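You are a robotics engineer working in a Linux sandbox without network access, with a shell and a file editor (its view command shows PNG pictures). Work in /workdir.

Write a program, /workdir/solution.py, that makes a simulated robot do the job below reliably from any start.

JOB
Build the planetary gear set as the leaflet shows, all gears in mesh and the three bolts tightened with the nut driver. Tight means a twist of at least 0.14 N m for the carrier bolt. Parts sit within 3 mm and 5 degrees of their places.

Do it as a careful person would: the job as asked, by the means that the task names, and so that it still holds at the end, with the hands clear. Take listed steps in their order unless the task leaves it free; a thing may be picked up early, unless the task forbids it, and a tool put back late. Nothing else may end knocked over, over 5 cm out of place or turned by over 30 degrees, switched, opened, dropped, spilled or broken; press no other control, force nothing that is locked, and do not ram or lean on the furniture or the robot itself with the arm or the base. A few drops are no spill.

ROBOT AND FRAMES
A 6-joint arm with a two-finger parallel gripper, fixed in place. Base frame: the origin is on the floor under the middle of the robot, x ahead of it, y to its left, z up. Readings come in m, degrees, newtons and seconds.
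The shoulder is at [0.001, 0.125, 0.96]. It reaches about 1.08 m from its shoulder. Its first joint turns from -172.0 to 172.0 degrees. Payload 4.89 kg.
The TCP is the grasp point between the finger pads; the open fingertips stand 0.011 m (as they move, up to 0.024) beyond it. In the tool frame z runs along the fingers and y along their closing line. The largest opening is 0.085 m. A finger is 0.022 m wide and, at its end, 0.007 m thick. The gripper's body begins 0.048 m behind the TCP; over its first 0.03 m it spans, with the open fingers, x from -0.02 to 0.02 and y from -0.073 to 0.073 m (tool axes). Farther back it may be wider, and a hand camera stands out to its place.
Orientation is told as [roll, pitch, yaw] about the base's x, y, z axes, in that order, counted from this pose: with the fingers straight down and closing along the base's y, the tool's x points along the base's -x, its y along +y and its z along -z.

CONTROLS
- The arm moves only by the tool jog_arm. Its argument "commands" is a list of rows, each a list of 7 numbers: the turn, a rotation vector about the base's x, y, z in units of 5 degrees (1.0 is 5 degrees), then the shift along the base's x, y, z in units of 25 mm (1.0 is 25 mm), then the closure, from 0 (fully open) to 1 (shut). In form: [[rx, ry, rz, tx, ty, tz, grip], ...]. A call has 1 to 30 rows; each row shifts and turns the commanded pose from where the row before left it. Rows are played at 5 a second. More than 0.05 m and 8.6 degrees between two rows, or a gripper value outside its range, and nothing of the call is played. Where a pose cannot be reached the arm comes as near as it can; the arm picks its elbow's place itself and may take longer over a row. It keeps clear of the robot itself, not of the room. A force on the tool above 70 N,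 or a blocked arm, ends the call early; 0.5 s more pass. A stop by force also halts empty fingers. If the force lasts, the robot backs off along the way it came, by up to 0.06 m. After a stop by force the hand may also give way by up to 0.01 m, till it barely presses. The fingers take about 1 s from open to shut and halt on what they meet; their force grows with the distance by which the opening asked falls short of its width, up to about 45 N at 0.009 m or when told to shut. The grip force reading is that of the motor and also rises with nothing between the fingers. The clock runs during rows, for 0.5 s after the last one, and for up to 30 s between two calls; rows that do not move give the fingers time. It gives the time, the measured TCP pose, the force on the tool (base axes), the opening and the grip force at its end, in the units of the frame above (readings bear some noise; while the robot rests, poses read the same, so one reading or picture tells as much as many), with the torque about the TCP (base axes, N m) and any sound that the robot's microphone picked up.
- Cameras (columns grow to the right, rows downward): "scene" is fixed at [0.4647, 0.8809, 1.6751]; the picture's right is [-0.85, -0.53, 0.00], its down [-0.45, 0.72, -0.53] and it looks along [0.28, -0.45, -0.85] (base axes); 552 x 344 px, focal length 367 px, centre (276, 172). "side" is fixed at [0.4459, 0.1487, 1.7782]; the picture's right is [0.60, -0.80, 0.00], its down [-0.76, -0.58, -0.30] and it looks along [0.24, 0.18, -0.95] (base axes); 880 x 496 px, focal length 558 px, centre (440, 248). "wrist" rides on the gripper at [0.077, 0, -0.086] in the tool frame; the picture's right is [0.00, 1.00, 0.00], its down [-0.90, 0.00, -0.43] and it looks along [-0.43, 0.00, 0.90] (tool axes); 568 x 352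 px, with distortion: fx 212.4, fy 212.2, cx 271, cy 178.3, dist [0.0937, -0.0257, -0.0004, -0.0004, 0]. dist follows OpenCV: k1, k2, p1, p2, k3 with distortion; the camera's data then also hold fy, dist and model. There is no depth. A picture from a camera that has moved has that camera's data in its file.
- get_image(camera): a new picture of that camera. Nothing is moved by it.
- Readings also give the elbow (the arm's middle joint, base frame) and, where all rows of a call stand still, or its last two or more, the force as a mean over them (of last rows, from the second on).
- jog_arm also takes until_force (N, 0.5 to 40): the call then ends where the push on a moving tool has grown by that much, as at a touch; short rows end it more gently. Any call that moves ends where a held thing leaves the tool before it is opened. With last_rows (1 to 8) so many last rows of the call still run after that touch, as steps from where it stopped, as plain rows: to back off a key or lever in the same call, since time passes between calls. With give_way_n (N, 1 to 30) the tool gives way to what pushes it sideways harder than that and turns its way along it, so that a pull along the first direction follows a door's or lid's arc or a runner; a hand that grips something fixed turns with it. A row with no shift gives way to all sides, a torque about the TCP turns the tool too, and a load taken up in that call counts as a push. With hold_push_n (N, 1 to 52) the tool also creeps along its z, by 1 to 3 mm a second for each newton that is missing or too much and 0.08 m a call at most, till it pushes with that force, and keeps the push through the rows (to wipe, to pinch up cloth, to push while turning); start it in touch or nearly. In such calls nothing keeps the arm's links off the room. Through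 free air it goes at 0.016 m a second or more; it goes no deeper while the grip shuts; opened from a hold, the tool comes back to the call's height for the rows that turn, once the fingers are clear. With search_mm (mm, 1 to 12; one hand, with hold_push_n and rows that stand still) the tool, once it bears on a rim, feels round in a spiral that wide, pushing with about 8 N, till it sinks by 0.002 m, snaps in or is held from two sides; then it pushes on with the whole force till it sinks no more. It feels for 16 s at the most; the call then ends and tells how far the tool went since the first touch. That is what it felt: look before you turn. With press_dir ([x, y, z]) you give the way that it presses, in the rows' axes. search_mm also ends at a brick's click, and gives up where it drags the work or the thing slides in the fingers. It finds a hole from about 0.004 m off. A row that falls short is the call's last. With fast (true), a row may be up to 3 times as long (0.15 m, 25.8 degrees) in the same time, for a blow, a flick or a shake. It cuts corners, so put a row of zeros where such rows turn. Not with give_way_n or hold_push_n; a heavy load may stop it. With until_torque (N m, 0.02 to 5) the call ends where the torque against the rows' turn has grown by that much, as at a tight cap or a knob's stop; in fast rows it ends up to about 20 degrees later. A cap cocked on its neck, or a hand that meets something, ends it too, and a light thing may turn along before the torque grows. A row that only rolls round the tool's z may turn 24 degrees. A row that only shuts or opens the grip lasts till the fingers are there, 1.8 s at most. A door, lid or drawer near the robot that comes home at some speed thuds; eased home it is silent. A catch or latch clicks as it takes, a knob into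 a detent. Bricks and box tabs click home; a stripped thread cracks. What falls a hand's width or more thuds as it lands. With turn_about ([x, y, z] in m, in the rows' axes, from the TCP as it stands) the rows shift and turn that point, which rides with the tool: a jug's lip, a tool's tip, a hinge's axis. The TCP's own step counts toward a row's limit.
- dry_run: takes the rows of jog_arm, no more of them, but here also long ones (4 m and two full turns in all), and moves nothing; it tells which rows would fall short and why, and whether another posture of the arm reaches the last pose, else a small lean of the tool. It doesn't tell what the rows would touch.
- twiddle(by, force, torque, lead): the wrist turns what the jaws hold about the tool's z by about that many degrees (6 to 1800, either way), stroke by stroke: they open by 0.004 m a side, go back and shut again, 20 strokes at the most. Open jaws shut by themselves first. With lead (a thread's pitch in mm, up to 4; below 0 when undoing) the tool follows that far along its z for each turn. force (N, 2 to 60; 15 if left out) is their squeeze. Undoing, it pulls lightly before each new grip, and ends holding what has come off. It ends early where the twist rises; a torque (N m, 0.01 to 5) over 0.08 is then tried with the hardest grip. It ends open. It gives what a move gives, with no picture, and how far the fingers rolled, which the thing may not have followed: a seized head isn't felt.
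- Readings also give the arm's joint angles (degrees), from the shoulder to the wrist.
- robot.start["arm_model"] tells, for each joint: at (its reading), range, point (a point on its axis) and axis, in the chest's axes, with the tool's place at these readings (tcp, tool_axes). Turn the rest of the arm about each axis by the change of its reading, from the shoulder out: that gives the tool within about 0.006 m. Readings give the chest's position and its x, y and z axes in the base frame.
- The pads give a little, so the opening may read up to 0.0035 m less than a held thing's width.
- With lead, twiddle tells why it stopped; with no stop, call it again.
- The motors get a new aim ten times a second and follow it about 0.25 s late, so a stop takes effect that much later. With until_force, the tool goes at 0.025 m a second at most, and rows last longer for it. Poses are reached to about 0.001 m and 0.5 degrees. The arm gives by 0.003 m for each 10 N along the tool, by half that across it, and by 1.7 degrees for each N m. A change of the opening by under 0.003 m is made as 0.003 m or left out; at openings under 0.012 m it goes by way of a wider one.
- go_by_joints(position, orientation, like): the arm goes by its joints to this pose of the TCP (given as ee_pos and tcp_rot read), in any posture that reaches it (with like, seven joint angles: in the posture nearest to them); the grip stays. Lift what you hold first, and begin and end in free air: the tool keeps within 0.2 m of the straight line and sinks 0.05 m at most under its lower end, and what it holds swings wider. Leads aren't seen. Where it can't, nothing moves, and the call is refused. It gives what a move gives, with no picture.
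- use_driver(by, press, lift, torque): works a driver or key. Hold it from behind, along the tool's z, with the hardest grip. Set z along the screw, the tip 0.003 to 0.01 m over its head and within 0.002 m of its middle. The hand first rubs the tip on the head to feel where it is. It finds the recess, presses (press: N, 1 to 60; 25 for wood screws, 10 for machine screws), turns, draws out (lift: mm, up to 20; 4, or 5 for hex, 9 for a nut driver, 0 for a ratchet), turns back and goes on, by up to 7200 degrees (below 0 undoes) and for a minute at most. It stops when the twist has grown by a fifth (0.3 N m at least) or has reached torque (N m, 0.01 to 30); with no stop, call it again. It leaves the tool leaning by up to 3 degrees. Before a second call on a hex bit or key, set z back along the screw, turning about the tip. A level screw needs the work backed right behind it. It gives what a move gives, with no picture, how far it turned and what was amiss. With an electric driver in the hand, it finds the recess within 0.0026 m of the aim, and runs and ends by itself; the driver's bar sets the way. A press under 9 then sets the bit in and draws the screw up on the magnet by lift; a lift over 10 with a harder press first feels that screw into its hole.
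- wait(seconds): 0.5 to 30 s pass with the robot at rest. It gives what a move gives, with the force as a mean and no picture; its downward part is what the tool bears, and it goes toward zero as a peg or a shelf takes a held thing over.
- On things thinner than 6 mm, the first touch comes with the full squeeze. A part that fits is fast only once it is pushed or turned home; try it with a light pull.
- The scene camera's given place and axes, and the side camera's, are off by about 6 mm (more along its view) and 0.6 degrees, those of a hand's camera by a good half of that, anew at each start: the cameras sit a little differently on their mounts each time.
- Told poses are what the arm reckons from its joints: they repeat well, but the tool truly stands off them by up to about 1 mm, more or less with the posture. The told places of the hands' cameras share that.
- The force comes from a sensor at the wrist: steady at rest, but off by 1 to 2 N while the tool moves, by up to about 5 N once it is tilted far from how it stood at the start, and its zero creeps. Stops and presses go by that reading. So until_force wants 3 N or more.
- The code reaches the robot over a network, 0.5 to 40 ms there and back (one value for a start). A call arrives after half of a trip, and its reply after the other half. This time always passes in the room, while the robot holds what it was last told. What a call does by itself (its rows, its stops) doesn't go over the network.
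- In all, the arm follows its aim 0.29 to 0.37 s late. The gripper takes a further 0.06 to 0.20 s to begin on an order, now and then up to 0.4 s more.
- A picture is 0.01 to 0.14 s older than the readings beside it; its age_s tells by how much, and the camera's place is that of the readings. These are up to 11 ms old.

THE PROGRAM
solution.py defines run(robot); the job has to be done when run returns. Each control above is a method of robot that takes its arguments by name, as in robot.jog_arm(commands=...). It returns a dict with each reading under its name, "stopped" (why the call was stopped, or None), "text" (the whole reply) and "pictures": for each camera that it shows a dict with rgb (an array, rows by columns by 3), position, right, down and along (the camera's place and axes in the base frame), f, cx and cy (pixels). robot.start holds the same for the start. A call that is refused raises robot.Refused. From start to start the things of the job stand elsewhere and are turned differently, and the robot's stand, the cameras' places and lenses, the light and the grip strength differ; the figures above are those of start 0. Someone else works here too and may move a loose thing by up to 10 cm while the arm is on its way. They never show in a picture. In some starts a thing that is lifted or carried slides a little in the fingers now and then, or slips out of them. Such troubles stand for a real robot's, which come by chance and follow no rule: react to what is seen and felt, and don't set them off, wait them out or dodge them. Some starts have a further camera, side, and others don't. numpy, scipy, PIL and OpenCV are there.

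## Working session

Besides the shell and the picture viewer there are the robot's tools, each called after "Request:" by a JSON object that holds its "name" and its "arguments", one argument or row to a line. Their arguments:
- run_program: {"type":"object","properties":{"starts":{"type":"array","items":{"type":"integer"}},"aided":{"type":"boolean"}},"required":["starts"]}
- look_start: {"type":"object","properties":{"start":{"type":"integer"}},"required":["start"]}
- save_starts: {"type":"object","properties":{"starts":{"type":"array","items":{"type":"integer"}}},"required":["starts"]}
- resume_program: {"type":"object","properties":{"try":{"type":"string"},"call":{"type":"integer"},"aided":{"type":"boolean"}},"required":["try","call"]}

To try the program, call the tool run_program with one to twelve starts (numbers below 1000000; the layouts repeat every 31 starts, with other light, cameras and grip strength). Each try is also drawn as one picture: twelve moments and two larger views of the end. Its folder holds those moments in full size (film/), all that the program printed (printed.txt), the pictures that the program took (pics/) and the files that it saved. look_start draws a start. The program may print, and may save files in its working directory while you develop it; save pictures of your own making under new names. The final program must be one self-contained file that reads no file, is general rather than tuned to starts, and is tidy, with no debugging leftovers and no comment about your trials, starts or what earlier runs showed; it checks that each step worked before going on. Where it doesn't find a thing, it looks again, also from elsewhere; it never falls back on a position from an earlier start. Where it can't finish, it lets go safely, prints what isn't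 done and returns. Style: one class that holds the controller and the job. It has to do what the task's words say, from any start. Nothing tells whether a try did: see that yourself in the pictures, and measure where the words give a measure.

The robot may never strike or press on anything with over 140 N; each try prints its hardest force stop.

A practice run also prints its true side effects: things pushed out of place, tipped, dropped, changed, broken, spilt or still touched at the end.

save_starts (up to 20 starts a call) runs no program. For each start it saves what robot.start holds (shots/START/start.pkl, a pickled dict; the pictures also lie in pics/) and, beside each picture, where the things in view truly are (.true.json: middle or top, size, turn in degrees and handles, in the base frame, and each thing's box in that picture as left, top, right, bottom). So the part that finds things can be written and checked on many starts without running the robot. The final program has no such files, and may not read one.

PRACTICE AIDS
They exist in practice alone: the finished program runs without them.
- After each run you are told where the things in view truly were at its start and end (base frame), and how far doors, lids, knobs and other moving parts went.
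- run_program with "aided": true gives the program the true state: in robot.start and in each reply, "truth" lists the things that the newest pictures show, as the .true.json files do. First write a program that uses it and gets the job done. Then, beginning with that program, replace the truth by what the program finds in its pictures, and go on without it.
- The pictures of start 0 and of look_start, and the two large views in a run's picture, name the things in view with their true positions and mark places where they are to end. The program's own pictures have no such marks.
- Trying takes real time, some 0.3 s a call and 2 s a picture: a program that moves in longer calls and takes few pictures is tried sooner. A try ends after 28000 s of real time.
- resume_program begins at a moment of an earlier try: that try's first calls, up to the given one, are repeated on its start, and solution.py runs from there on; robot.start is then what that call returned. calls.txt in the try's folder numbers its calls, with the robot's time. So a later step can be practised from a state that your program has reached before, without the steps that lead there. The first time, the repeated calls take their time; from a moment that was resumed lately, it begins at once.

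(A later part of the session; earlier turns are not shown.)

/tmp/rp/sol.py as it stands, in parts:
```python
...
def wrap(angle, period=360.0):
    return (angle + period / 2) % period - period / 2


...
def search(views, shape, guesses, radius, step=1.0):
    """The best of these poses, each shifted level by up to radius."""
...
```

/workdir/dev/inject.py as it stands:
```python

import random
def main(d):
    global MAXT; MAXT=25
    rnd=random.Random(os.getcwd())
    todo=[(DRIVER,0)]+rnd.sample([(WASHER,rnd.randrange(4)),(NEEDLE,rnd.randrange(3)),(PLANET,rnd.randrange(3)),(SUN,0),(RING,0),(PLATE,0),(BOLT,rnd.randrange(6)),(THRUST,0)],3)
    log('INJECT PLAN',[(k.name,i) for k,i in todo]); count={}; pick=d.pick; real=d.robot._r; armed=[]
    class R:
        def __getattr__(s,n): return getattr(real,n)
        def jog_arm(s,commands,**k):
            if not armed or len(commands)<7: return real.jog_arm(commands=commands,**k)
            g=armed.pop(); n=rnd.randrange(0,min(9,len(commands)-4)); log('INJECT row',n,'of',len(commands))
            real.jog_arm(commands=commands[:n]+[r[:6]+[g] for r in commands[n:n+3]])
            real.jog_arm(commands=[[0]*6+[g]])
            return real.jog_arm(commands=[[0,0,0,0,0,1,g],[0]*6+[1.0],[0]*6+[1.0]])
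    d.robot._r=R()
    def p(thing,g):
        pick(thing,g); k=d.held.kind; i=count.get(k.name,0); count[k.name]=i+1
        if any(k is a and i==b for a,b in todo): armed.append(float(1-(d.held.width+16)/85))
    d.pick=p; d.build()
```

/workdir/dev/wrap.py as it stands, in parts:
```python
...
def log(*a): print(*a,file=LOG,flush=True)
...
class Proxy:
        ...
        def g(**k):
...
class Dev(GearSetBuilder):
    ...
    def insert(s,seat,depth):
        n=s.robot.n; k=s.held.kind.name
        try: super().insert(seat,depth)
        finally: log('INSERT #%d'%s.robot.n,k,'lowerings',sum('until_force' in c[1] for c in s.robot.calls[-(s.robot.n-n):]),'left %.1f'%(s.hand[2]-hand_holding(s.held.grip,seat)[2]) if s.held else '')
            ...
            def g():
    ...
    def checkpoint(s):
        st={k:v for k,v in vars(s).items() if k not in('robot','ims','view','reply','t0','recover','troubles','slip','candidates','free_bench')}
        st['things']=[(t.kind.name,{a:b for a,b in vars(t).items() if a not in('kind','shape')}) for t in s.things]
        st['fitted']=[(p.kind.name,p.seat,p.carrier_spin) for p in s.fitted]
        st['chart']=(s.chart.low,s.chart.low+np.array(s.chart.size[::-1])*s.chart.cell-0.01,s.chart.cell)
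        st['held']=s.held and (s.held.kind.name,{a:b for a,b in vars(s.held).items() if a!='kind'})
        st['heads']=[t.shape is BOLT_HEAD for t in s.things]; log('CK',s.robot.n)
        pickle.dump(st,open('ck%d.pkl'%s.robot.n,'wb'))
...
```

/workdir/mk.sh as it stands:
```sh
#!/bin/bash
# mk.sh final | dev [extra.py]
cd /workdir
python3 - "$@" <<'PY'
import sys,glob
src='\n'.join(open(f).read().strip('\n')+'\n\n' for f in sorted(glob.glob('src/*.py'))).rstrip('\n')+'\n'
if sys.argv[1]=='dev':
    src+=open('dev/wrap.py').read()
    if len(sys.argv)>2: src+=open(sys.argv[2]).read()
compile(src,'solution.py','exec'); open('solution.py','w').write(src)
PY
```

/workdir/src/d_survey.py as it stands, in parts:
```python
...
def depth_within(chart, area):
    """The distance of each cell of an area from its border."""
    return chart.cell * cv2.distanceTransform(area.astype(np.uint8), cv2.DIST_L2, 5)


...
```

```bash
cd /workdir && python3 - <<'E'
import sys
sys.path.insert(0,'dev'); from ed import *
sub('src/d_survey.py',"return chart.cell * cv2.distanceTransform(area.astype(np.uint8), cv2.DIST_L2, 5)","return chart.cell * np.minimum(cv2.distanceTransform(area.astype(np.uint8), cv2.DIST_L2, 5), max(chart.size))")
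sub('dev/wrap.py',"'slip','candidates','free_bench')","'slip','candidates','free_bench','pick')")
E
./mk.sh dev dev/inject.py
```

```text
(no output)
```

Request:
{"name": "run_program", "arguments": {
  "starts": [229,232,233,235,221,222,243,244],
  "aided": true
}}

```text
start 229: the program ran to its end; ended at 1768 s after 895 calls; force stops 0; side effects: none; picture: runs/036_start229/film.png
truly, at the start (base frame, m): planet carrier middle [0.608, 0.335, 0.757], turned -178.0 degrees; bronze thrust washer middle [0.649, 0.607, 0.759], turned -124.0 degrees; bronze thrust washer middle [0.622, 0.568, 0.759], turned -124.0 degrees; bronze thrust washer middle [0.595, 0.528, 0.759], turned -124.0 degrees; bronze thrust washer middle [0.568, 0.488, 0.759], turned -124.0 degrees; needle bearing middle [0.747, 0.56, 0.749], turned -50.0 degrees; planet gear middle [0.542, -0.029, 0.749], turned -162.0 degrees; needle bearing middle [0.473, 0.376, 0.749], turned 76.0 degrees; planet gear middle [0.469, 0.143, 0.749], turned -174.0 degrees; needle bearing middle [0.699, 0.767, 0.749], turned 51.0 degrees; planet gear middle [0.493, 0.257, 0.749], turned 1.0 degrees; sun gear middle [0.775, 0.373, 0.768], turned -107.0 degrees; ring gear middle [0.619, 0.117, 0.756], turned -108.0 degrees; carrier plate middle [0.797, 0.665, 0.75], turned 32.0 degrees; thrust bearing middle [0.594, -0.092, 0.745], turned 180.0 degrees; carrier bolt middle [0.714, 0.354, 0.747], turned -27.0 degrees
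truly, at the end (base frame, m): planet carrier middle [0.608, 0.335, 0.757], turned -178.0 degrees; bronze thrust washer middle [0.629, 0.3, 0.751], turned 147.0 degrees; bronze thrust washer middle [0.567, 0.333, 0.751], turned -121.0 degrees; bronze thrust washer middle [0.628, 0.371, 0.751], turned -110.0 degrees; bronze thrust washer middle [0.608, 0.334, 0.751], turned 174.0 degrees; needle bearing middle [0.567, 0.334, 0.761], turned -59.0 degrees; planet gear middle [0.567, 0.334, 0.761], turned -154.0 degrees; needle bearing middle [0.627, 0.371, 0.761], turned 63.0 degrees; planet gear middle [0.628, 0.371, 0.761], turned 109.0 degrees; needle bearing middle [0.629, 0.3, 0.761], turned 40.0 degrees; planet gear middle [0.63, 0.3, 0.761], turned -36.0 degrees; sun gear middle [0.608, 0.335, 0.78], turned -98.0 degrees; ring gear middle [0.608, 0.336, 0.766], turned -96.0 degrees; carrier plate middle [0.608, 0.335, 0.781], turned 62.0 degrees; thrust bearing middle [0.608, 0.335, 0.796], turned -125.0 degrees; carrier bolt middle [0.588, 0.298, 0.773], turned 31.0 degrees
The gear set is built and its bolts are tight.

start 232: the program ran to its end; ended at 2773 s after 1352 calls; force stops 0; side effects: none; picture: runs/036_start232/film.png
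truly, at the start (base frame, m): planet carrier middle [0.606, 0.268, 0.757], turned 177.0 degrees; bronze thrust washer middle [0.569, 0.565, 0.759], turned -89.0 degrees; bronze thrust washer middle [0.57, 0.517, 0.759], turned -89.0 degrees; bronze thrust washer middle [0.57, 0.469, 0.759], turned -89.0 degrees; bronze thrust washer middle [0.571, 0.421, 0.759], turned -89.0 degrees; needle bearing middle [0.431, 0.551, 0.749], turned -153.0 degrees; planet gear middle [0.485, 0.326, 0.749], turned 76.0 degrees; needle bearing middle [0.783, 0.407, 0.749], turned -36.0 degrees; planet gear middle [0.585, -0.189, 0.749], turned -129.0 degrees; needle bearing middle [0.42, 0.428, 0.749], turned 37.0 degrees; planet gear middle [0.525, -0.12, 0.749], turned -176.0 degrees; sun gear middle [0.665, 0.404, 0.768], turned -53.0 degrees; ring gear middle [0.645, 0.077, 0.756], turned -54.0 degrees; carrier plate middle [0.799, 0.581, 0.75], turned 84.0 degrees; thrust bearing middle [0.479, -0.002, 0.745], turned -140.0 degrees; carrier bolt middle [0.473, 0.143, 0.747], turned 28.0 degrees
truly, at the end (base frame, m): planet carrier middle [0.606, 0.268, 0.757], turned 177.0 degrees; bronze thrust washer middle [0.565, 0.271, 0.751], turned 142.0 degrees; bronze thrust washer middle [0.629, 0.303, 0.751], turned -119.0 degrees; bronze thrust washer middle [0.625, 0.231, 0.751], turned -78.0 degrees; bronze thrust washer middle [0.606, 0.268, 0.751], turned -115.0 degrees; needle bearing middle [0.565, 0.271, 0.761], turned 168.0 degrees; planet gear middle [0.565, 0.271, 0.761], turned 33.0 degrees; needle bearing middle [0.625, 0.232, 0.761], turned 56.0 degrees; planet gear middle [0.625, 0.231, 0.761], turned -89.0 degrees; needle bearing middle [0.629, 0.303, 0.761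], turned 18.0 degrees; planet gear middle [0.629, 0.302, 0.761], turned -161.0 degrees; sun gear middle [0.606, 0.268, 0.78], turned -43.0 degrees; ring gear middle [0.606, 0.268, 0.766], turned -79.0 degrees; carrier plate middle [0.606, 0.268, 0.781], turned 56.0 degrees; thrust bearing middle [0.606, 0.267, 0.796], turned -113.0 degrees; carrier bolt middle [0.587, 0.306, 0.773], turned -75.0 degrees
The gear set is built and its bolts are tight.

start 233: the program ran to its end; ended at 1878 s after 992 calls; force stops 0; side effects: none; picture: runs/036_start233/film.png
truly, at the start (base frame, m): planet carrier middle [0.671, 0.39, 0.757], turned -129.0 degrees; bronze thrust washer middle [0.573, 0.721, 0.759], turned -100.0 degrees; bronze thrust washer middle [0.565, 0.674, 0.759], turned -100.0 degrees; bronze thrust washer middle [0.556, 0.626, 0.759], turned -100.0 degrees; bronze thrust washer middle [0.548, 0.579, 0.759], turned -100.0 degrees; needle bearing middle [0.432, 0.57, 0.749], turned 168.0 degrees; planet gear middle [0.499, 0.292, 0.749], turned -89.0 degrees; needle bearing middle [0.479, 0.416, 0.749], turned 99.0 degrees; planet gear middle [0.427, 0.2, 0.749], turned 166.0 degrees; needle bearing middle [0.54, 0.476, 0.749], turned 77.0 degrees; planet gear middle [0.448, 0.098, 0.749], turned 26.0 degrees; sun gear middle [0.774, 0.568, 0.768], turned 111.0 degrees; ring gear middle [0.727, 0.177, 0.756], turned 9.0 degrees; carrier plate middle [0.713, 0.688, 0.75], turned -8.0 degrees; thrust bearing middle [0.549, 0.155, 0.745], turned 38.0 degrees; carrier bolt middle [0.47, 0.503, 0.746], turned -130.0 degrees
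truly, at the end (base frame, m): planet carrier middle [0.672, 0.39, 0.757], turned -129.0 degrees; bronze thrust washer middle [0.713, 0.384, 0.751], turned -150.0 degrees; bronze thrust washer middle [0.646, 0.358, 0.751], turned -117.0 degrees; bronze thrust washer middle [0.656, 0.429, 0.751], turned 172.0 degrees; bronze thrust washer middle [0.672, 0.391, 0.751], turned -128.0 degrees; needle bearing middle [0.713, 0.384, 0.761], turned 174.0 degrees; planet gear middle [0.646, 0.358, 0.761], turned -9.0 degrees; needle bearing middle [0.657, 0.428, 0.761], turned 78.0 degrees; planet gear middle [0.713, 0.384, 0.761], turned 111.0 degrees; needle bearing middle [0.646, 0.358, 0.761], turned 60.0 degrees; planet gear middle [0.657, 0.429, 0.761], turned 111.0 degrees; sun gear middle [0.672, 0.39, 0.78], turned 112.0 degrees; ring gear middle [0.672, 0.39, 0.766], turned 29.0 degrees; carrier plate middle [0.672, 0.391, 0.781], turned -9.0 degrees; thrust bearing middle [0.673, 0.391, 0.796], turned 55.0 degrees; carrier bolt middle [0.698, 0.423, 0.773], turned 13.0 degrees
The gear set is built and its bolts are tight.

start 235: the program ran to its end; ended at 1924 s after 918 calls; force stops 0; side effects: none; picture: runs/036_start235/film.png
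truly, at the start (base frame, m): planet carrier middle [0.58, 0.59, 0.757], turned 140.0 degrees; bronze thrust washer middle [0.245, 0.677, 0.759], turned -42.0 degrees; bronze thrust washer middle [0.28, 0.645, 0.759], turned -42.0 degrees; bronze thrust washer middle [0.316, 0.612, 0.759], turned -42.0 degrees; bronze thrust washer middle [0.351, 0.58, 0.759], turned -42.0 degrees; needle bearing middle [0.111, 0.698, 0.749], turned 2.0 degrees; planet gear middle [0.703, 0.161, 0.749], turned 18.0 degrees; needle bearing middle [0.43, 0.796, 0.749], turned 56.0 degrees; planet gear middle [0.349, 0.455, 0.749], turned -17.0 degrees; needle bearing middle [0.452, 0.685, 0.749], turned 105.0 degrees; planet gear middle [0.572, 0.265, 0.749], turned -152.0 degrees; sun gear middle [0.271, 0.896, 0.768], turned -150.0 degrees; ring gear middle [0.691, 0.447, 0.756], turned -56.0 degrees; carrier plate middle [0.351, 0.733, 0.75], turned -41.0 degrees; thrust bearing middle [0.54, 0.378, 0.745], turned -40.0 degrees; carrier bolt middle [0.432, 0.516, 0.747], turned 38.0 degrees
truly, at the end (base frame, m): planet carrier middle [0.581, 0.59, 0.757], turned 140.0 degrees; bronze thrust washer middle [0.574, 0.549, 0.751], turned -71.0 degrees; bronze thrust washer middle [0.549, 0.617, 0.751], turned -28.0 degrees; bronze thrust washer middle [0.62, 0.605, 0.751], turned -148.0 degrees; bronze thrust washer middle [0.581, 0.59, 0.751], turned -113.0 degrees; needle bearing middle [0.62, 0.604, 0.761], turned -24.0 degrees; planet gear middle [0.574, 0.549, 0.761], turned 22.0 degrees; needle bearing middle [0.574, 0.549, 0.761], turned 55.0 degrees; planet gear middle [0.619, 0.604, 0.761], turned -53.0 degrees; needle bearing middle [0.55, 0.617, 0.761], turned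 95.0 degrees; planet gear middle [0.55, 0.617, 0.761], turned 140.0 degrees; sun gear middle [0.581, 0.591, 0.78], turned 179.0 degrees; ring gear middle [0.582, 0.59, 0.766], turned -40.0 degrees; carrier plate middle [0.582, 0.59, 0.781], turned -100.0 degrees; thrust bearing middle [0.55, 0.407, 0.745], turned -44.0 degrees; carrier bolt middle [0.542, 0.576, 0.773], turned -174.0 degrees
The gear set is built and its bolts are tight.

start 221: the program ran to its end; ended at 2113 s after 1030 calls; force stops 0; side effects: none; picture: runs/036_start221/film.png
truly, at the start (base frame, m): planet carrier middle [0.693, 0.433, 0.757], turned -86.0 degrees; bronze thrust washer middle [0.621, 0.706, 0.759], turned -93.0 degrees; bronze thrust washer middle [0.618, 0.658, 0.759], turned -93.0 degrees; bronze thrust washer middle [0.616, 0.61, 0.759], turned -93.0 degrees; bronze thrust washer middle [0.613, 0.562, 0.759], turned -93.0 degrees; needle bearing middle [0.58, 0.657, 0.758], turned -104.0 degrees; planet gear middle [0.652, -0.076, 0.749], turned 46.0 degrees; needle bearing middle [0.51, 0.63, 0.749], turned -94.0 degrees; planet gear middle [0.629, 0.209, 0.749], turned -39.0 degrees; needle bearing middle [0.61, 0.826, 0.749], turned 1.0 degrees; planet gear middle [0.549, 0.123, 0.749], turned -137.0 degrees; sun gear middle [0.506, 0.384, 0.768], turned 81.0 degrees; ring gear middle [0.745, 0.216, 0.756], turned -178.0 degrees; carrier plate middle [0.751, 0.766, 0.75], turned 72.0 degrees; thrust bearing middle [0.561, 0.285, 0.745], turned -3.0 degrees; carrier bolt middle [0.82, 0.49, 0.747], turned 168.0 degrees
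truly, at the end (base frame, m): planet carrier middle [0.693, 0.434, 0.757], turned -86.0 degrees; bronze thrust washer middle [0.695, 0.392, 0.751], turned -77.0 degrees; bronze thrust washer middle [0.657, 0.452, 0.751], turned -142.0 degrees; bronze thrust washer middle [0.727, 0.456, 0.751], turned -89.0 degrees; bronze thrust washer middle [0.693, 0.433, 0.751], turned -81.0 degrees; needle bearing middle [0.656, 0.452, 0.761], turned -87.0 degrees; planet gear middle [0.657, 0.452, 0.761], turned 83.0 degrees; needle bearing middle [0.727, 0.456, 0.761], turned -90.0 degrees; planet gear middle [0.696, 0.392, 0.761], turned 34.0 degrees; needle bearing middle [0.696, 0.392, 0.761], turned 90.0 degrees; planet gear middle [0.727, 0.456, 0.761], turned 178.0 degrees; sun gear middle [0.693, 0.433, 0.78], turned 73.0 degrees; ring gear middle [0.693, 0.433, 0.766], turned -123.0 degrees; carrier plate middle [0.693, 0.434, 0.781], turned 33.0 degrees; thrust bearing middle [0.693, 0.433, 0.796], turned 25.0 degrees; carrier bolt middle [0.731, 0.415, 0.773], turned 138.0 degrees
The gear set is built and its bolts are tight.

start 222: the program ran to its end; ended at 2046 s after 999 calls; force stops 0; side effects: none; picture: runs/036_start222/film.png
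truly, at the start (base frame, m): planet carrier middle [0.649, 0.415, 0.757], turned -88.0 degrees; bronze thrust washer middle [0.613, 0.684, 0.759], turned -91.0 degrees; bronze thrust washer middle [0.612, 0.636, 0.759], turned -91.0 degrees; bronze thrust washer middle [0.611, 0.588, 0.759], turned -91.0 degrees; bronze thrust washer middle [0.609, 0.54, 0.759], turned -91.0 degrees; needle bearing middle [0.496, 0.593, 0.749], turned 44.0 degrees; planet gear middle [0.568, 0.15, 0.749], turned 83.0 degrees; needle bearing middle [0.679, 0.633, 0.749], turned -18.0 degrees; planet gear middle [0.557, 0.278, 0.749], turned 117.0 degrees; needle bearing middle [0.516, 0.451, 0.749], turned -139.0 degrees; planet gear middle [0.48, 0.308, 0.749], turned -134.0 degrees; sun gear middle [0.818, 0.492, 0.768], turned -168.0 degrees; ring gear middle [0.748, 0.23, 0.756], turned -117.0 degrees; carrier plate middle [0.741, 0.747, 0.75], turned -129.0 degrees; thrust bearing middle [0.488, 0.025, 0.745], turned -139.0 degrees; carrier bolt middle [0.547, 0.358, 0.747], turned -98.0 degrees
truly, at the end (base frame, m): planet carrier middle [0.65, 0.415, 0.757], turned -88.0 degrees; bronze thrust washer middle [0.651, 0.374, 0.751], turned -103.0 degrees; bronze thrust washer middle [0.614, 0.434, 0.751], turned -145.0 degrees; bronze thrust washer middle [0.685, 0.437, 0.751], turned -90.0 degrees; bronze thrust washer middle [0.65, 0.415, 0.751], turned -88.0 degrees; needle bearing middle [0.614, 0.434, 0.761], turned 90.0 degrees; planet gear middle [0.613, 0.434, 0.761], turned 105.0 degrees; needle bearing middle [0.652, 0.374, 0.761], turned 9.0 degrees; planet gear middle [0.652, 0.374, 0.761], turned 176.0 degrees; needle bearing middle [0.685, 0.437, 0.761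], turned 75.0 degrees; planet gear middle [0.686, 0.437, 0.761], turned -138.0 degrees; sun gear middle [0.65, 0.415, 0.78], turned -166.0 degrees; ring gear middle [0.651, 0.414, 0.766], turned -72.0 degrees; carrier plate middle [0.651, 0.415, 0.781], turned -88.0 degrees; thrust bearing middle [0.651, 0.414, 0.796], turned -87.0 degrees; carrier bolt middle [0.649, 0.457, 0.773], turned -108.0 degrees
The gear set is built and its bolts are tight.

start 243: the program ran to its end; ended at 1725 s after 868 calls; force stops 0; side effects: none; picture: runs/036_start243/film.png
truly, at the start (base frame, m): planet carrier middle [0.582, 0.374, 0.757], turned -104.0 degrees; bronze thrust washer middle [0.668, 0.652, 0.759], turned -90.0 degrees; bronze thrust washer middle [0.668, 0.604, 0.759], turned -90.0 degrees; bronze thrust washer middle [0.668, 0.556, 0.759], turned -90.0 degrees; bronze thrust washer middle [0.668, 0.508, 0.759], turned -90.0 degrees; needle bearing middle [0.742, 0.357, 0.749], turned 139.0 degrees; planet gear middle [0.821, 0.386, 0.749], turned 23.0 degrees; needle bearing middle [0.687, 0.725, 0.749], turned -129.0 degrees; planet gear middle [0.815, 0.266, 0.749], turned -84.0 degrees; needle bearing middle [0.552, 0.764, 0.749], turned -77.0 degrees; planet gear middle [0.575, -0.074, 0.749], turned -142.0 degrees; sun gear middle [0.739, 0.273, 0.768], turned -80.0 degrees; ring gear middle [0.813, 0.128, 0.756], turned 86.0 degrees; carrier plate middle [0.78, 0.571, 0.75], turned 18.0 degrees; thrust bearing middle [0.684, -0.019, 0.745], turned 174.0 degrees; carrier bolt middle [0.714, 0.43, 0.747], turned 107.0 degrees
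truly, at the end (base frame, m): planet carrier middle [0.582, 0.374, 0.757], turned -104.0 degrees; bronze thrust washer middle [0.572, 0.334, 0.751], turned -91.0 degrees; bronze thrust washer middle [0.552, 0.402, 0.751], turned -42.0 degrees; bronze thrust washer middle [0.621, 0.385, 0.751], turned -95.0 degrees; bronze thrust washer middle [0.582, 0.374, 0.751], turned -95.0 degrees; needle bearing middle [0.621, 0.385, 0.761], turned 156.0 degrees; planet gear middle [0.572, 0.334, 0.761], turned 16.0 degrees; needle bearing middle [0.572, 0.334, 0.761], turned -109.0 degrees; planet gear middle [0.553, 0.403, 0.761], turned -152.0 degrees; needle bearing middle [0.553, 0.402, 0.761], turned -126.0 degrees; planet gear middle [0.622, 0.385, 0.761], turned -55.0 degrees; sun gear middle [0.582, 0.374, 0.78], turned -45.0 degrees; ring gear middle [0.581, 0.374, 0.766], turned 144.0 degrees; carrier plate middle [0.582, 0.374, 0.781], turned 16.0 degrees; thrust bearing middle [0.582, 0.374, 0.796], turned -150.0 degrees; carrier bolt middle [0.542, 0.362, 0.773], turned 175.0 degrees
The gear set is built and its bolts are tight.

start 244: the program ran to its end; ended at 1871 s after 912 calls; force stops 0; side effects: none; picture: runs/036_start244/film.png
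truly, at the start (base frame, m): planet carrier middle [0.768, 0.229, 0.757], turned 36.0 degrees; bronze thrust washer middle [0.651, 0.58, 0.759], turned -95.0 degrees; bronze thrust washer middle [0.647, 0.532, 0.759], turned -95.0 degrees; bronze thrust washer middle [0.643, 0.484, 0.759], turned -95.0 degrees; bronze thrust washer middle [0.639, 0.437, 0.759], turned -95.0 degrees; needle bearing middle [0.732, 0.442, 0.749], turned 134.0 degrees; planet gear middle [0.536, -0.023, 0.749], turned -87.0 degrees; needle bearing middle [0.553, 0.233, 0.749], turned -91.0 degrees; planet gear middle [0.583, 0.283, 0.749], turned -14.0 degrees; needle bearing middle [0.527, 0.315, 0.749], turned 138.0 degrees; planet gear middle [0.611, -0.057, 0.749], turned 164.0 degrees; sun gear middle [0.806, 0.385, 0.768], turned -95.0 degrees; ring gear middle [0.739, 0.044, 0.756], turned -89.0 degrees; carrier plate middle [0.842, 0.484, 0.75], turned 179.0 degrees; thrust bearing middle [0.573, 0.074, 0.745], turned -147.0 degrees; carrier bolt middle [0.59, 0.156, 0.747], turned -174.0 degrees
truly, at the end (base frame, m): planet carrier middle [0.769, 0.229, 0.757], turned 35.0 degrees; bronze thrust washer middle [0.772, 0.188, 0.751], turned 126.0 degrees; bronze thrust washer middle [0.731, 0.246, 0.751], turned -142.0 degrees; bronze thrust washer middle [0.802, 0.252, 0.751], turned -126.0 degrees; bronze thrust washer middle [0.769, 0.229, 0.751], turned -142.0 degrees; needle bearing middle [0.773, 0.187, 0.761], turned 107.0 degrees; planet gear middle [0.802, 0.252, 0.761], turned -110.0 degrees; needle bearing middle [0.802, 0.252, 0.761], turned -101.0 degrees; planet gear middle [0.773, 0.187, 0.761], turned -11.0 degrees; needle bearing middle [0.731, 0.246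, 0.761], turned 121.0 degrees; planet gear middle [0.731, 0.245, 0.761], turned -155.0 degrees; sun gear middle [0.769, 0.229, 0.78], turned -105.0 degrees; ring gear middle [0.769, 0.228, 0.766], turned -31.0 degrees; carrier plate middle [0.769, 0.228, 0.781], turned 155.0 degrees; thrust bearing middle [0.769, 0.228, 0.796], turned -142.0 degrees; carrier bolt middle [0.765, 0.27, 0.773], turned -148.0 degrees
The gear set is built and its bolts are tight.
```

```bash
cd /workdir; cat dev/ov.sh; bash dev/ov.sh 036 2>&1 | cut -c1-220; grep -h "SITS.*thrust" runs/03[0-6]_*/log.txt runs/029*/log.txt | cut -c1-80 | awk '{print $5,$6,$8}' | tr '\n' ';'
```

```text
#!/bin/bash
for d in /workdir/runs/$1_*; do echo "== $(basename $d)"; grep 'TROUBLE\|^END\|^ODD' $d/log.txt | grep -v heard | sed "s/RuntimeError//; s/'fit', 'bring_to_seat', //" | cut -c1-${2:-150}; done
== 036_start221
TROUBLE #161 ('the needle bearing slipped out of the fingers') in ['views_over', 'look_from', 'travel', 'follow', 'play']
TROUBLE #247 ('the needle bearing slipped out of the fingers') in ['views_over', 'look_from', 'travel', 'follow', 'play']
TROUBLE #322 ('the fingers missed the needle bearing') in ['take', 'p', 'pick', 'pick']
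TROUBLE #503 ('the ring gear slipped out of the fingers') in ['views_over', 'look_from', 'travel', 'follow', 'play']
TROUBLE #575 ('the carrier plate slipped out of the fingers') in ['take', 'put_down', 'set_down', 'travel', 'follow', 'play']
TROUBLE #821 ('the nut driver slipped out of the fingers') in ['tighten', 'aim_driver', 'views_over', 'look_from', 'travel', 'follow', 'play']
END real 3268s cpu 414s mem 389
== 036_start222
TROUBLE #29 ('the carrier is not in sight') in ['<lambda>', 'calibrate', 'calibrate', 'the']
TROUBLE #207 ('the fingers missed the needle bearing') in ['take', 'p', 'pick', 'pick']
TROUBLE #254 ('the needle bearing slipped out of the fingers') in ['views_over', 'look_from', 'travel', 'follow', 'play']
TROUBLE #438 ('the sun gear slipped out of the fingers') in ['views_over', 'look_from', 'travel', 'follow', 'play']
TROUBLE #529 ('the carrier plate slipped out of the fingers') in ['take', 'put_down', 'set_down', 'travel', 'follow', 'play']
TROUBLE #757 ('the nut driver slipped out of the fingers') in ['tighten', 'aim_driver', 'views_over', 'look_from', 'travel', 'follow', 'play']
END real 3492s cpu 440s mem 469
== 036_start229
TROUBLE #250 ('the planet gear slipped out of the fingers') in ['views_over', 'look_from', 'travel', 'follow', 'play']
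TROUBLE #320 ('the sun gear slipped out of the fingers') in ['views_over', 'look_from', 'travel', 'follow', 'play']
TROUBLE #412 ('the carrier plate slipped out of the fingers') in ['take', 'put_down', 'set_down', 'travel', 'follow', 'play']
TROUBLE #628 ('the nut driver slipped out of the fingers') in ['tighten', 'aim_driver', 'views_over', 'look_from', 'travel', 'follow', 'play']
TROUBLE #830 ('the fingers missed the thrust bearing') in ['take', 'p', 'pick', 'pick']
END real 3169s cpu 327s mem 393
== 036_start232
TROUBLE #79 ('the bronze washer slipped out of the fingers') in ['views_over', 'look_from', 'travel', 'follow', 'play']
TROUBLE #138 ('the fingers missed the bronze washer') in ['take', 'p', 'pick', 'pick']
TROUBLE #198 ('the fingers missed the bronze washer') in ['take', 'p', 'pick', 'pick']
TROUBLE #358 ('the needle bearing slipped out of the fingers') in ['views_over', 'look_from', 'travel', 'follow', 'play']
TROUBLE #487 ('the planet gear slipped out of the fingers') in ['views_over', 'look_from', 'travel', 'follow', 'play']
TROUBLE #544 ('the planet gear slipped out of the fingers') in ['views_over', 'look_from', 'travel', 'follow', 'play']
TROUBLE #603 ('the planet gear slipped out of the fingers') in ['views_over', 'look_from', 'travel', 'follow', 'play']
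TROUBLE #656 ('the planet gear is not where it was seen') in ['take', 'approach', 'measure', 'measure']
TROUBLE #730 ('the sun gear slipped out of the fingers') in ['views_over', 'look_from', 'travel', 'follow', 'play']
TROUBLE #973 ('the bolt slipped out of the fingers') in ['take', 'put_down', 'set_down', 'travel', 'follow', 'play']
TROUBLE #1070 ('the nut driver slipped out of the fingers') in ['tighten', 'aim_driver', 'views_over', 'look_from', 'travel', 'follow', 'play']
TROUBLE #1124 ('the nut driver slipped out of the fingers') in ['tighten', 'aim_driver', 'views_over', 'look_from', 'travel', 'follow', 'play']
END real 3926s cpu 636s mem 444
== 036_start233
TROUBLE #194 ('the fingers missed the planet gear') in ['take', 'p', 'pick', 'pick']
TROUBLE #241 ('the planet gear slipped out of the fingers') in ['views_over', 'look_from', 'travel', 'follow', 'play']
TROUBLE #421 ('the carrier plate slipped out of the fingers') in ['take', 'put_down', 'set_down', 'travel', 'follow', 'play']
TROUBLE #493 ('the bolt slipped out of the fingers') in ['take', 'put_down', 'stand_in_rack', 'views_over', 'look_from', 'travel', 'follow', 'play']
TROUBLE #671 ('the nut driver slipped out of the fingers') in ['tighten', 'aim_driver', 'views_over', 'look_from', 'travel', 'follow', 'play']
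TROUBLE #727 ('the nut driver has shifted in the fingers') in ['tighten']
END real 3195s cpu 355s mem 388
== 036_start235
TROUBLE #138 ('the needle bearing slipped out of the fingers') in ['views_over', 'look_from', 'travel', 'follow', 'play']
TROUBLE #240 ('the needle bearing is not where it was seen') in ['take', 'approach', 'measure', 'measure']
TROUBLE #437 ('the bolt slipped out of the fingers') in ['take', 'put_down', 'set_down', 'travel', 'follow', 'play']
TROUBLE #654 ('the nut driver slipped out of the fingers') in ['tighten', 'aim_driver', 'views_over', 'look_from', 'travel', 'follow', 'play']
TROUBLE #867 ('the thrust bearing slipped out of the fingers') in ['views_over', 'look_from', 'travel', 'follow', 'play']
END real 3375s cpu 373s mem 481
== 036_start243
TROUBLE #257 ('the sun gear slipped out of the fingers') in ['views_over', 'look_from', 'travel', 'follow', 'play']
TROUBLE #327 ('the ring gear slipped out of the fingers') in ['views_over', 'look_from', 'travel', 'follow', 'play']
TROUBLE #397 ('the carrier plate slipped out of the fingers') in ['take', 'put_down', 'set_down', 'travel', 'follow', 'play']
TROUBLE #636 ('the nut driver slipped out of the fingers') in ['tighten', 'aim_driver', 'views_over', 'look_from', 'travel', 'follow', 'play']
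END real 2750s cpu 290s mem 362
== 036_start244
TROUBLE #273 ('the ring gear slipped out of the fingers') in ['views_over', 'look_from', 'travel', 'follow', 'play']
TROUBLE #345 ('the carrier plate slipped out of the fingers') in ['take', 'put_down', 'set_down', 'travel', 'follow', 'play']
TROUBLE #505 ('the bolt slipped out of the fingers') in ['views_over', 'look_from', 'travel', 'follow', 'play']
TROUBLE #639 ('the nut driver slipped out of the fingers') in ['tighten', 'aim_driver', 'views_over', 'look_from', 'travel', 'follow', 'play']
TROUBLE #766 ('the nut driver has shifted in the fingers') in ['tighten']
END real 3070s cpu 304s mem 411
True 0.80 0.1;True 0.72 0.3;True 0.85 0.6;True 0.69 1.0;True 0.82 0.5;True 0.79 0.9;True 0.76 0.7;True 0.75 1.3;True 0.74 0.9;True 0.75 0.7;True 0.74 0.7;True 0.77 0.9;True 0.80 0.9;True 0.61 0.8;True 0.78 0.3;True 0.75 0.8;True 0.77 0.6;True 0.81 0.6;True 0.82 0.9;True 0.83 0.8;True 0.82 1.2;True 0.80 0.9;True 0.80 0.7;True 0.79 0.4;True 0.74 0.2;False 0.16 1.1;True 0.41 1.1;True 0.77 0.9;True 0.79 0.7;True 0.85 0.5;True 0.79 1.1;True 0.81 0.6;True 0.85 0.7;True 0.84 0.7;True 0.78 1.0;True 0.83 0.7;True 0.70 0.7;
```

```bash
cd /workdir && cat src/b_parts.py; grep -n "SITS\|TROUBLE\|INJECT" runs/036_start235/log.txt | tail -8 | cut -c1-200; ls runs/036_start235
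```

```text
# ---------------------------------------------------------------- the parts

def solid(radius, bottom, top, weight=1.0, at=ORIGIN, inner=0.0):
    """A cylinder, or with an inner radius a tube; weight is the trust put in its outline."""
    normals = circle(1.0, count=int(np.clip(4 * radius, 16, 80)))
    return Record(middle=at, rim=at + radius * normals, normals=normals, radius=radius, inner=inner,
                  bottom=bottom, top=top, weight=weight, dark=False)


def face(radius, z, weight=1.0, at=ORIGIN):
    """A circular edge on an upper face."""
    return solid(radius, None, z, weight, at)


def bore(radius, z, weight=1.0, at=ORIGIN):
    """The mouth of a hole, which is darker than its surroundings."""
    return changed(face(radius, z, weight, at), dark=True)


def slab(length, width, top, weight=1.0, at=ORIGIN):
    """A box, of which only the upper edges are looked for."""
    normals = np.repeat(heading(np.arange(4) * 90.0), 16, axis=0)
    along = np.tile(np.linspace(-1, 1, 16), 4)[:, None] * np.cross(UP, normals)
    return Record(middle=at, rim=at + (normals + along) * [length / 2, width / 2, 0], normals=normals,
                  radius=None, inner=0.0, bottom=0.0, top=top, weight=weight, dark=False)


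def placed(shape, pose, weight=1.0):
    """The pieces of an upright shape, moved to a pose within another part."""
    lift, level = pose.origin[2], frame(pose.origin * [1, 1, 0], pose.axes)
    return [changed(piece, middle=to_world(level, piece.middle), rim=to_world(level, piece.rim),
                    normals=piece.normals @ pose.axes.T, top=piece.top + lift, weight=piece.weight * weight,
                    bottom=None if piece.bottom is None else piece.bottom + lift) for piece in shape]


def weighted(shape, weights):
    return [changed(piece, weight=weight) for piece, weight in zip(shape, weights)]


def bodies(shape, pose):
    """The solid pieces of a shape as convex sets of points; a wide tube comes in sectors."""
    sets = []
    for piece in (piece for piece in shape if piece.bottom is not None):
        rims = [piece.rim]
        if piece.inner > 30:
            walls = np.stack([piece.rim, piece.middle + piece.inner * piece.normals], axis=1)
            rims = [np.roll(walls, -first, axis=0)[:5:2].reshape(-1, 3) for first in range(0, len(walls), 4)]
        sets += [to_world(pose, np.vstack([rim + piece.bottom * UP, rim + piece.top * UP])) for rim in rims]
    return sets


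def kind_of(name, count, radius, height, shape, **more):
    """A kind of thing.

    period: the turn after which it looks the same, if it is not round.
    colour, band: the colour map in which the survey finds it, between these radii.
    middle: the height of the middle of its bulk.
    grip: the width that the fingers take, the height of the contact and that of the fingertips.
    leans, side_grip: how its axis leans when it lies on its side, and from which height the fingers take it then.
    drop: how far over its seat it is let go, where the fingers have no room to follow.
    """
    traits = dict(period=None, colour="steel", band=(0, radius), middle=height / 2, grip=None, teeth=None,
                  leans=(), side_grip=None, drop=0.0)
    return Record(name=name, count=count, radius=radius, height=height, shape=shape, **{**traits, **more})


PINS = 41.25 * heading(np.array([0.0, 120.0, 240.0]))
POSTS = 42.0 * heading(np.array([60.0, 180.0, 300.0]))
CARRIER_FLOOR, GEAR_SEAT, POST_TOP, PIN_TOP = 10.0, 12.0, 31.0, 35.0
BLOCK_TOP, PEG_TOP, RACK_TOP = 9.0, 18.0, 29.0
PEGS = corners((-72, -24, 24, 72), (27,), (0,))
RACK_HOLES = corners((18, 48, 78), (-29,), (0,))
SHANK_LENGTH, THREAD_LENGTH, THREAD_PITCH, TIGHT_TIP = 16.0, 6.0, 1.0, 20.0
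SOCKET_SEAT, SOCKET_DEPTH = 32.0, 8.0
RING_WALL = 62.2

CARRIER = kind_of("carrier", 1, 71, PIN_TOP, [
    solid(71, 0, CARRIER_FLOOR, 0), face(70.6, CARRIER_FLOOR, 0.5), solid(5, 0, 24, 0), face(4.75, 24.6),
    *(piece for at in PINS for piece in (solid(5.8, 0, PIN_TOP - 1, 0, at), face(5.85, PIN_TOP - 1, 1, at))),
    *(piece for at in POSTS for piece in (solid(7, 0, POST_TOP, 0, at), face(7, POST_TOP, 0.5, at),
                                          bore(3.1, POST_TOP, 1, at)))], period=120)
WASHER = kind_of("bronze washer", 4, 15, 2, [solid(15, 0, 2, inner=6.8), face(6.8, 2, 0.3)],
                 colour="bronze", grip=(30, 1, -2.5), drop=6.0)
NEEDLE = kind_of("needle bearing", 3, 9, 18, [solid(9, 0, 18, inner=6.2), bore(6.2, 18)],
                 colour="brass", grip=(18, 11, 4), leans=(90,), side_grip=10.5)
PLANET = kind_of("planet gear", 3, 21, 18, [solid(21, 0, 18, 0, inner=9.4), bore(9.4, 18), face(15.6, 18, 0.3)],
                 grip=(41.5, 11, 4), teeth=Record(count=15, radii=(17.8,), z=18))
SUN = kind_of("sun gear", 1, 24.5, 56, [solid(24.5, 0, 18, 0), solid(10, 18, 56), solid(11, 38, 52, 0)],
              middle=16, grip=(22.4, 46, 36), teeth=Record(count=18, radii=(21.5,), z=18), leans=(90, 110), side_grip=36)
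SUN_FROM_SIDE = weighted(SUN.shape, (0.5, 1, 0))
RING = kind_of("ring gear", 1, 68, 33, [solid(68, 0, 33, inner=65), solid(65, 0, 18, 0, inner=57.5), face(65, 33)],
               colour="dark", band=(58, 69), grip=(11.5, 9, 0.6), teeth=Record(count=48, radii=(59.5, 61), z=18), drop=11.0)
PLATE = kind_of("carrier plate", 1, 53, 20, [
    solid(53, 0, 5), solid(17, 5, 20, 0.5, inner=11.3), bore(11.3, 20),
    *(face(6.2, 5, 1, at) for at in PINS), *(bore(3.3, 5, 1, at) for at in POSTS)], period=120, grip=(34, 13, 7))
THRUST = kind_of("thrust bearing", 1, 21, 10, [solid(21, 0, 10, inner=11.2), face(11.2, 10)], grip=(42, 6, 2))
BOLT = kind_of("bolt", 3, 6.5, 25, [solid(2.5, 0, SHANK_LENGTH), solid(6.5, SHANK_LENGTH, 17), solid(5.4, 17, 25)],
               colour="brass", band=(0, 9), grip=(10, 22, 18.5), leans=(76, 88, 102), side_grip=19.5)
BOLT_HEAD = BOLT.shape[1:]
DRIVER = kind_of("nut driver", 1, 15, 109, [
    solid(6, 5, 30), solid(3.7, 30, 52), solid(10.5, 55.3, 59, 0.5), solid(15, 63, 102), solid(12.7, 102, 110, 0), face(12.7, 110)],
    colour="blue", middle=85, grip=(30, 88, 68), leans=(90,), side_grip=72)
DRIVER_HANDLE = weighted(DRIVER.shape, (0, 0, 0, 1, 0, 1))
DRIVER_ENDS = weighted(DRIVER.shape, (0, 0, 2, 0, 0, 1))
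STAND = kind_of("driver's stand", 1, 34, 27, [slab(55, 55, 27), bore(8.5, 27, 2)], period=90)
BLOCK = kind_of("wooden block", 1, 56, RACK_TOP, [
    slab(210, 110, BLOCK_TOP), slab(94, 30, RACK_TOP, 0.3, RACK_HOLES[1]),
    *(solid(10, 0, PEG_TOP, 0, at) for at in PEGS), *(bore(3.6, RACK_TOP, 2, at) for at in RACK_HOLES)],
    period=360, colour="wood")


def assembly_shape(fitted, weight=0.5):
    """The carrier with the parts that are fitted to it."""
    return CARRIER.shape + [piece for part in fitted for piece in placed(part.kind.shape, part.seat, weight)]


def thing_of(kind, shape, pose, score=1.0, checked=True, fallen=False):
    """A thing on the bench; it is checked once seen from near by, and fallen if it lies on other things."""
    return Record(kind=kind, shape=shape, pose=pose, score=score, checked=checked, fallen=fallen)


def middle_of(thing):
    return to_world(thing.pose, thing.kind.middle * UP)


def resting_poses(kind, spot):
    """The ways in which a thing can rest on a spot of a level surface."""
    spins = np.arange(0, kind.period, 6) if kind.period else (0,)
    poses = [frame(spot, turned(spin)) for spin in spins]
    if kind is BOLT:
        poses = [frame(spot + kind.height * UP, turned(pitch=180))]
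    for lean in kind.leans:
        tipped = frame(-kind.middle * turned(0, lean)[:, 2], turned(0, lean))
        lift = -np.vstack(bodies(kind.shape, tipped))[:, 2].min()
        poses += [compose(frame(spot + lift * UP, turned(direction)), tipped)
                  for direction in np.arange(0, 180 if kind is NEEDLE else 360, 15)]
    return poses


def fallen_poses(kind, spot):
    """The ways in which a thing can lie on others, with the place where the fingers take it over a spot of the bench."""
    leans, contact = np.degrees(np.arcsin(np.array([6, 12, 18]) / max(kind.radius, 28))), kind.grip[1]
    tilts = [turned(), *(turned(direction, lean) for lean in leans for direction in range(0, 360, 30))]
    tilts += [turned(direction, lean) for lean in (72, 90, 108) for direction in range(0, 360, 15) if kind.leans]
    return [frame(spot + (max(contact * axes[2, 2], 10) + lift) * UP - contact * axes[:, 2], axes)
            for axes in tilts for lift in range(0, 45, 6)]
569:SITS #590 bolt True 0.58 gap 0.5 
626:SITS #643 bolt True 0.46 gap 0.3 
639:INJECT row 0 of 17
641:TROUBLE #654 RuntimeError('the nut driver slipped out of the fingers') in ['tighten', 'aim_driver', 'views_over', 'look_from', 'travel', 'follow', 'play']
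871:INJECT row 4 of 15
873:TROUBLE #867 RuntimeError('the thrust bearing slipped out of the fingers') in ['fit', 'bring_to_seat', 'views_over', 'look_from', 'travel', 'follow', 'play']
896:SITS #907 thrust bearing False 0.16 gap 1.1 
898:SITS #909 thrust bearing True 0.41 gap 1.1 
calls.pkl
calls.txt
ck108.pkl
ck127.pkl
ck216.pkl
ck235.pkl
ck297.pkl
ck316.pkl
ck335.pkl
ck354.pkl
ck387.pkl
ck407.pkl
ck426.pkl
ck49.pkl
ck528.pkl
ck590.pkl
ck643.pkl
ck68.pkl
ck755.pkl
ck792.pkl
ck846.pkl
ck856.pkl
ck89.pkl
ck909.pkl
film
film.png
log.txt
mount.pkl
pics
printed.txt
relief176.png
relief278.png
relief37.png
relief475.png
relief49.png
relief690.png
relief905.png
sheet0.png
sheet1.png
sheet2.png
sheet3.png
sheet4.png
solution.py
```

```bash
cd /workdir && cat > dev/sits.py <<'E'
import glob,re,collections,sys
import numpy as np
R=collections.defaultdict(lambda:([],[]))
for f in sorted(glob.glob('runs/0[23]*/log.txt')+glob.glob('runs/0[4-9]*/log.txt')):
    if int(f[5:8])<int(sys.argv[1]): continue
    pend=[]
    for l in open(f):
        if l.startswith('SITS'):
            m=re.match(r'SITS #(\d+) (.*) (True|False) ([-\d.]+) gap ([\d.]+) (?:clarity ([\d.]+))?',l)
            if m: pend.append((m[2],float(m[4]),float(m[5]),m[6] and float(m[6]),f[5:-8],m[1]))
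        elif l.startswith('CONFIRM'):
            m=re.search(r'TRUE d=\[(.*?)\]',l); d=np.linalg.norm([float(x) for x in m[1].split()]) if m else 99
            for p in pend: R[p[0]][int(d>4)].append(p[1:]+(round(float(d)),))
            pend=[]
for k,(good,bad) in R.items():
    s=sorted(g[0] for g in good)
    print(k,len(good),'good low',s[:8],'med',np.median(s),'gap max',sorted(g[1] for g in good)[-3:], 'clar',sorted(g[2] for g in good if g[2])[:4])
    if k!='bolt': print('    bad',[(b[0],b[1],b[2],b[5]) for b in sorted(bad,reverse=True)[:12]],len(bad))
    else: print('    bad/unknown',[(b[0],b[1]) for b in sorted(bad)[:24]],len(bad))
E
python3 dev/sits.py 26
```

```text
bronze washer 192 good low [0.76, 0.79, 0.8, 0.8, 0.8, 0.82, 0.82, 0.83] med 0.91 gap max [1.1, 1.1, 1.1] clar []
    bad [(0.05, 0.4, None, 42), (0.05, 0.3, None, 42), (0.04, 0.3, None, 42), (-0.02, 0.3, None, 42), (-0.02, 0.1, None, 42), (-0.03, 0.3, None, 42), (-0.03, 0.1, None, 42), (-0.04, 0.2, None, 42), (-0.04, 0.2, None, 42)] 9
needle bearing 143 good low [0.41, 0.42, 0.46, 0.46, 0.46, 0.47, 0.47, 0.48] med 0.58 gap max [1.0, 1.0, 1.0] clar []
    bad [(0.42, 2.3, None, 71), (0.37, 2.1, None, 71), (0.34, 2.0, None, 71), (0.29, 1.3, None, 71), (0.28, 1.1, None, 101), (0.25, 1.5, None, 71), (0.25, 0.4, None, 71), (0.23, 0.8, None, 71), (0.21, 1.1, None, 185), (0.2, 0.8, None, 71), (0.2, 0.7, None, 71), (0.18, 1.1, None, 186)] 21
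planet gear 140 good low [0.52, 0.53, 0.58, 0.61, 0.62, 0.62, 0.62, 0.62] med 0.74 gap max [1.3, 1.4, 1.5] clar [0.15, 0.153, 0.169, 0.17]
    bad [(0.46, 0.3, 0.009, 193), (0.45, 1.3, 0.006, 71), (0.44, 0.4, 0.004, 71), (0.43, 0.7, 0.004, 150), (0.4, 0.5, 0.006, 71), (0.39, 0.5, 0.006, 71), (0.37, 0.8, 0.007, 150), (0.36, 0.7, 0.007, 71), (0.36, 0.2, 0.007, 71), (0.35, 1.3, 0.004, 71), (0.35, 0.7, 0.011, 71), (0.35, 0.7, 0.002, 127)] 24
sun gear 46 good low [0.5, 0.61, 0.64, 0.65, 0.67, 0.7, 0.72, 0.73] med 0.79 gap max [0.9, 1.0, 1.1] clar [0.089, 0.109, 0.131, 0.142]
    bad [(0.23, 0.8, 0.051, 181), (0.21, 2.1, 0.039, 172), (0.18, 1.1, 0.051, 149), (0.15, 0.8, 0.044, 181), (0.15, 0.6, 0.052, 172), (0.14, 0.6, 0.038, 149), (0.08, 1.5, 0.062, 181), (0.08, 0.4, 0.059, 172), (0.06, 0.7, 0.05, 182), (0.04, 0.8, 0.053, 182), (0.03, 1.0, 0.059, 182), (-0.05, 1.1, 0.055, 149)] 12
ring gear 46 good low [0.53, 0.53, 0.55, 0.55, 0.58, 0.6, 0.6, 0.62] med 0.7 gap max [1.5, 1.6, 1.7] clar [0.073, 0.108, 0.114, 0.114]
    bad [(0.17, 1.4, 0.024, 158), (0.15, 1.1, 0.021, 169), (0.12, 0.9, 0.035, 151), (0.12, 0.4, 0.023, 158), (0.11, 1.1, 0.026, 151), (0.09, 0.8, 0.029, 158), (0.09, 0.1, 0.024, 151), (0.08, 1.3, 0.049, 169), (0.08, 1.2, 0.013, 169)] 9
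carrier plate 46 good low [0.65, 0.66, 0.67, 0.68, 0.68, 0.69, 0.7, 0.7] med 0.74 gap max [1.4, 1.5, 1.8] clar []
    bad [(0.35, 1.1, None, 189), (0.17, 0.5, None, 189), (0.11, 0.5, None, 189)] 3
bolt 45 good low [0.25, 0.3, 0.32, 0.32, 0.34, 0.37, 0.37, 0.37] med 0.51 gap max [1.5, 1.5, 1.5] clar []
    bad/unknown [(0.05, 0.7), (0.05, 1.9), (0.08, 0.9), (0.32, 1.7), (0.35, 0.3), (0.35, 0.5), (0.37, 0.7), (0.37, 0.8), (0.39, 0.6), (0.4, 0.5), (0.4, 0.6), (0.4, 0.8), (0.4, 0.9), (0.41, 0.9), (0.41, 1.2), (0.42, 0.7), (0.42, 0.9), (0.42, 0.9), (0.42, 1.4), (0.42, 1.7), (0.43, 0.8), (0.44, 0.3), (0.44, 0.5), (0.44, 0.5)] 90
thrust bearing 41 good low [0.61, 0.69, 0.69, 0.7, 0.72, 0.74, 0.74, 0.74] med 0.79 gap max [1.2, 1.3, 1.3] clar []
    bad [(0.41, 1.1, None, 193), (0.16, 1.1, None, 193)] 2
```

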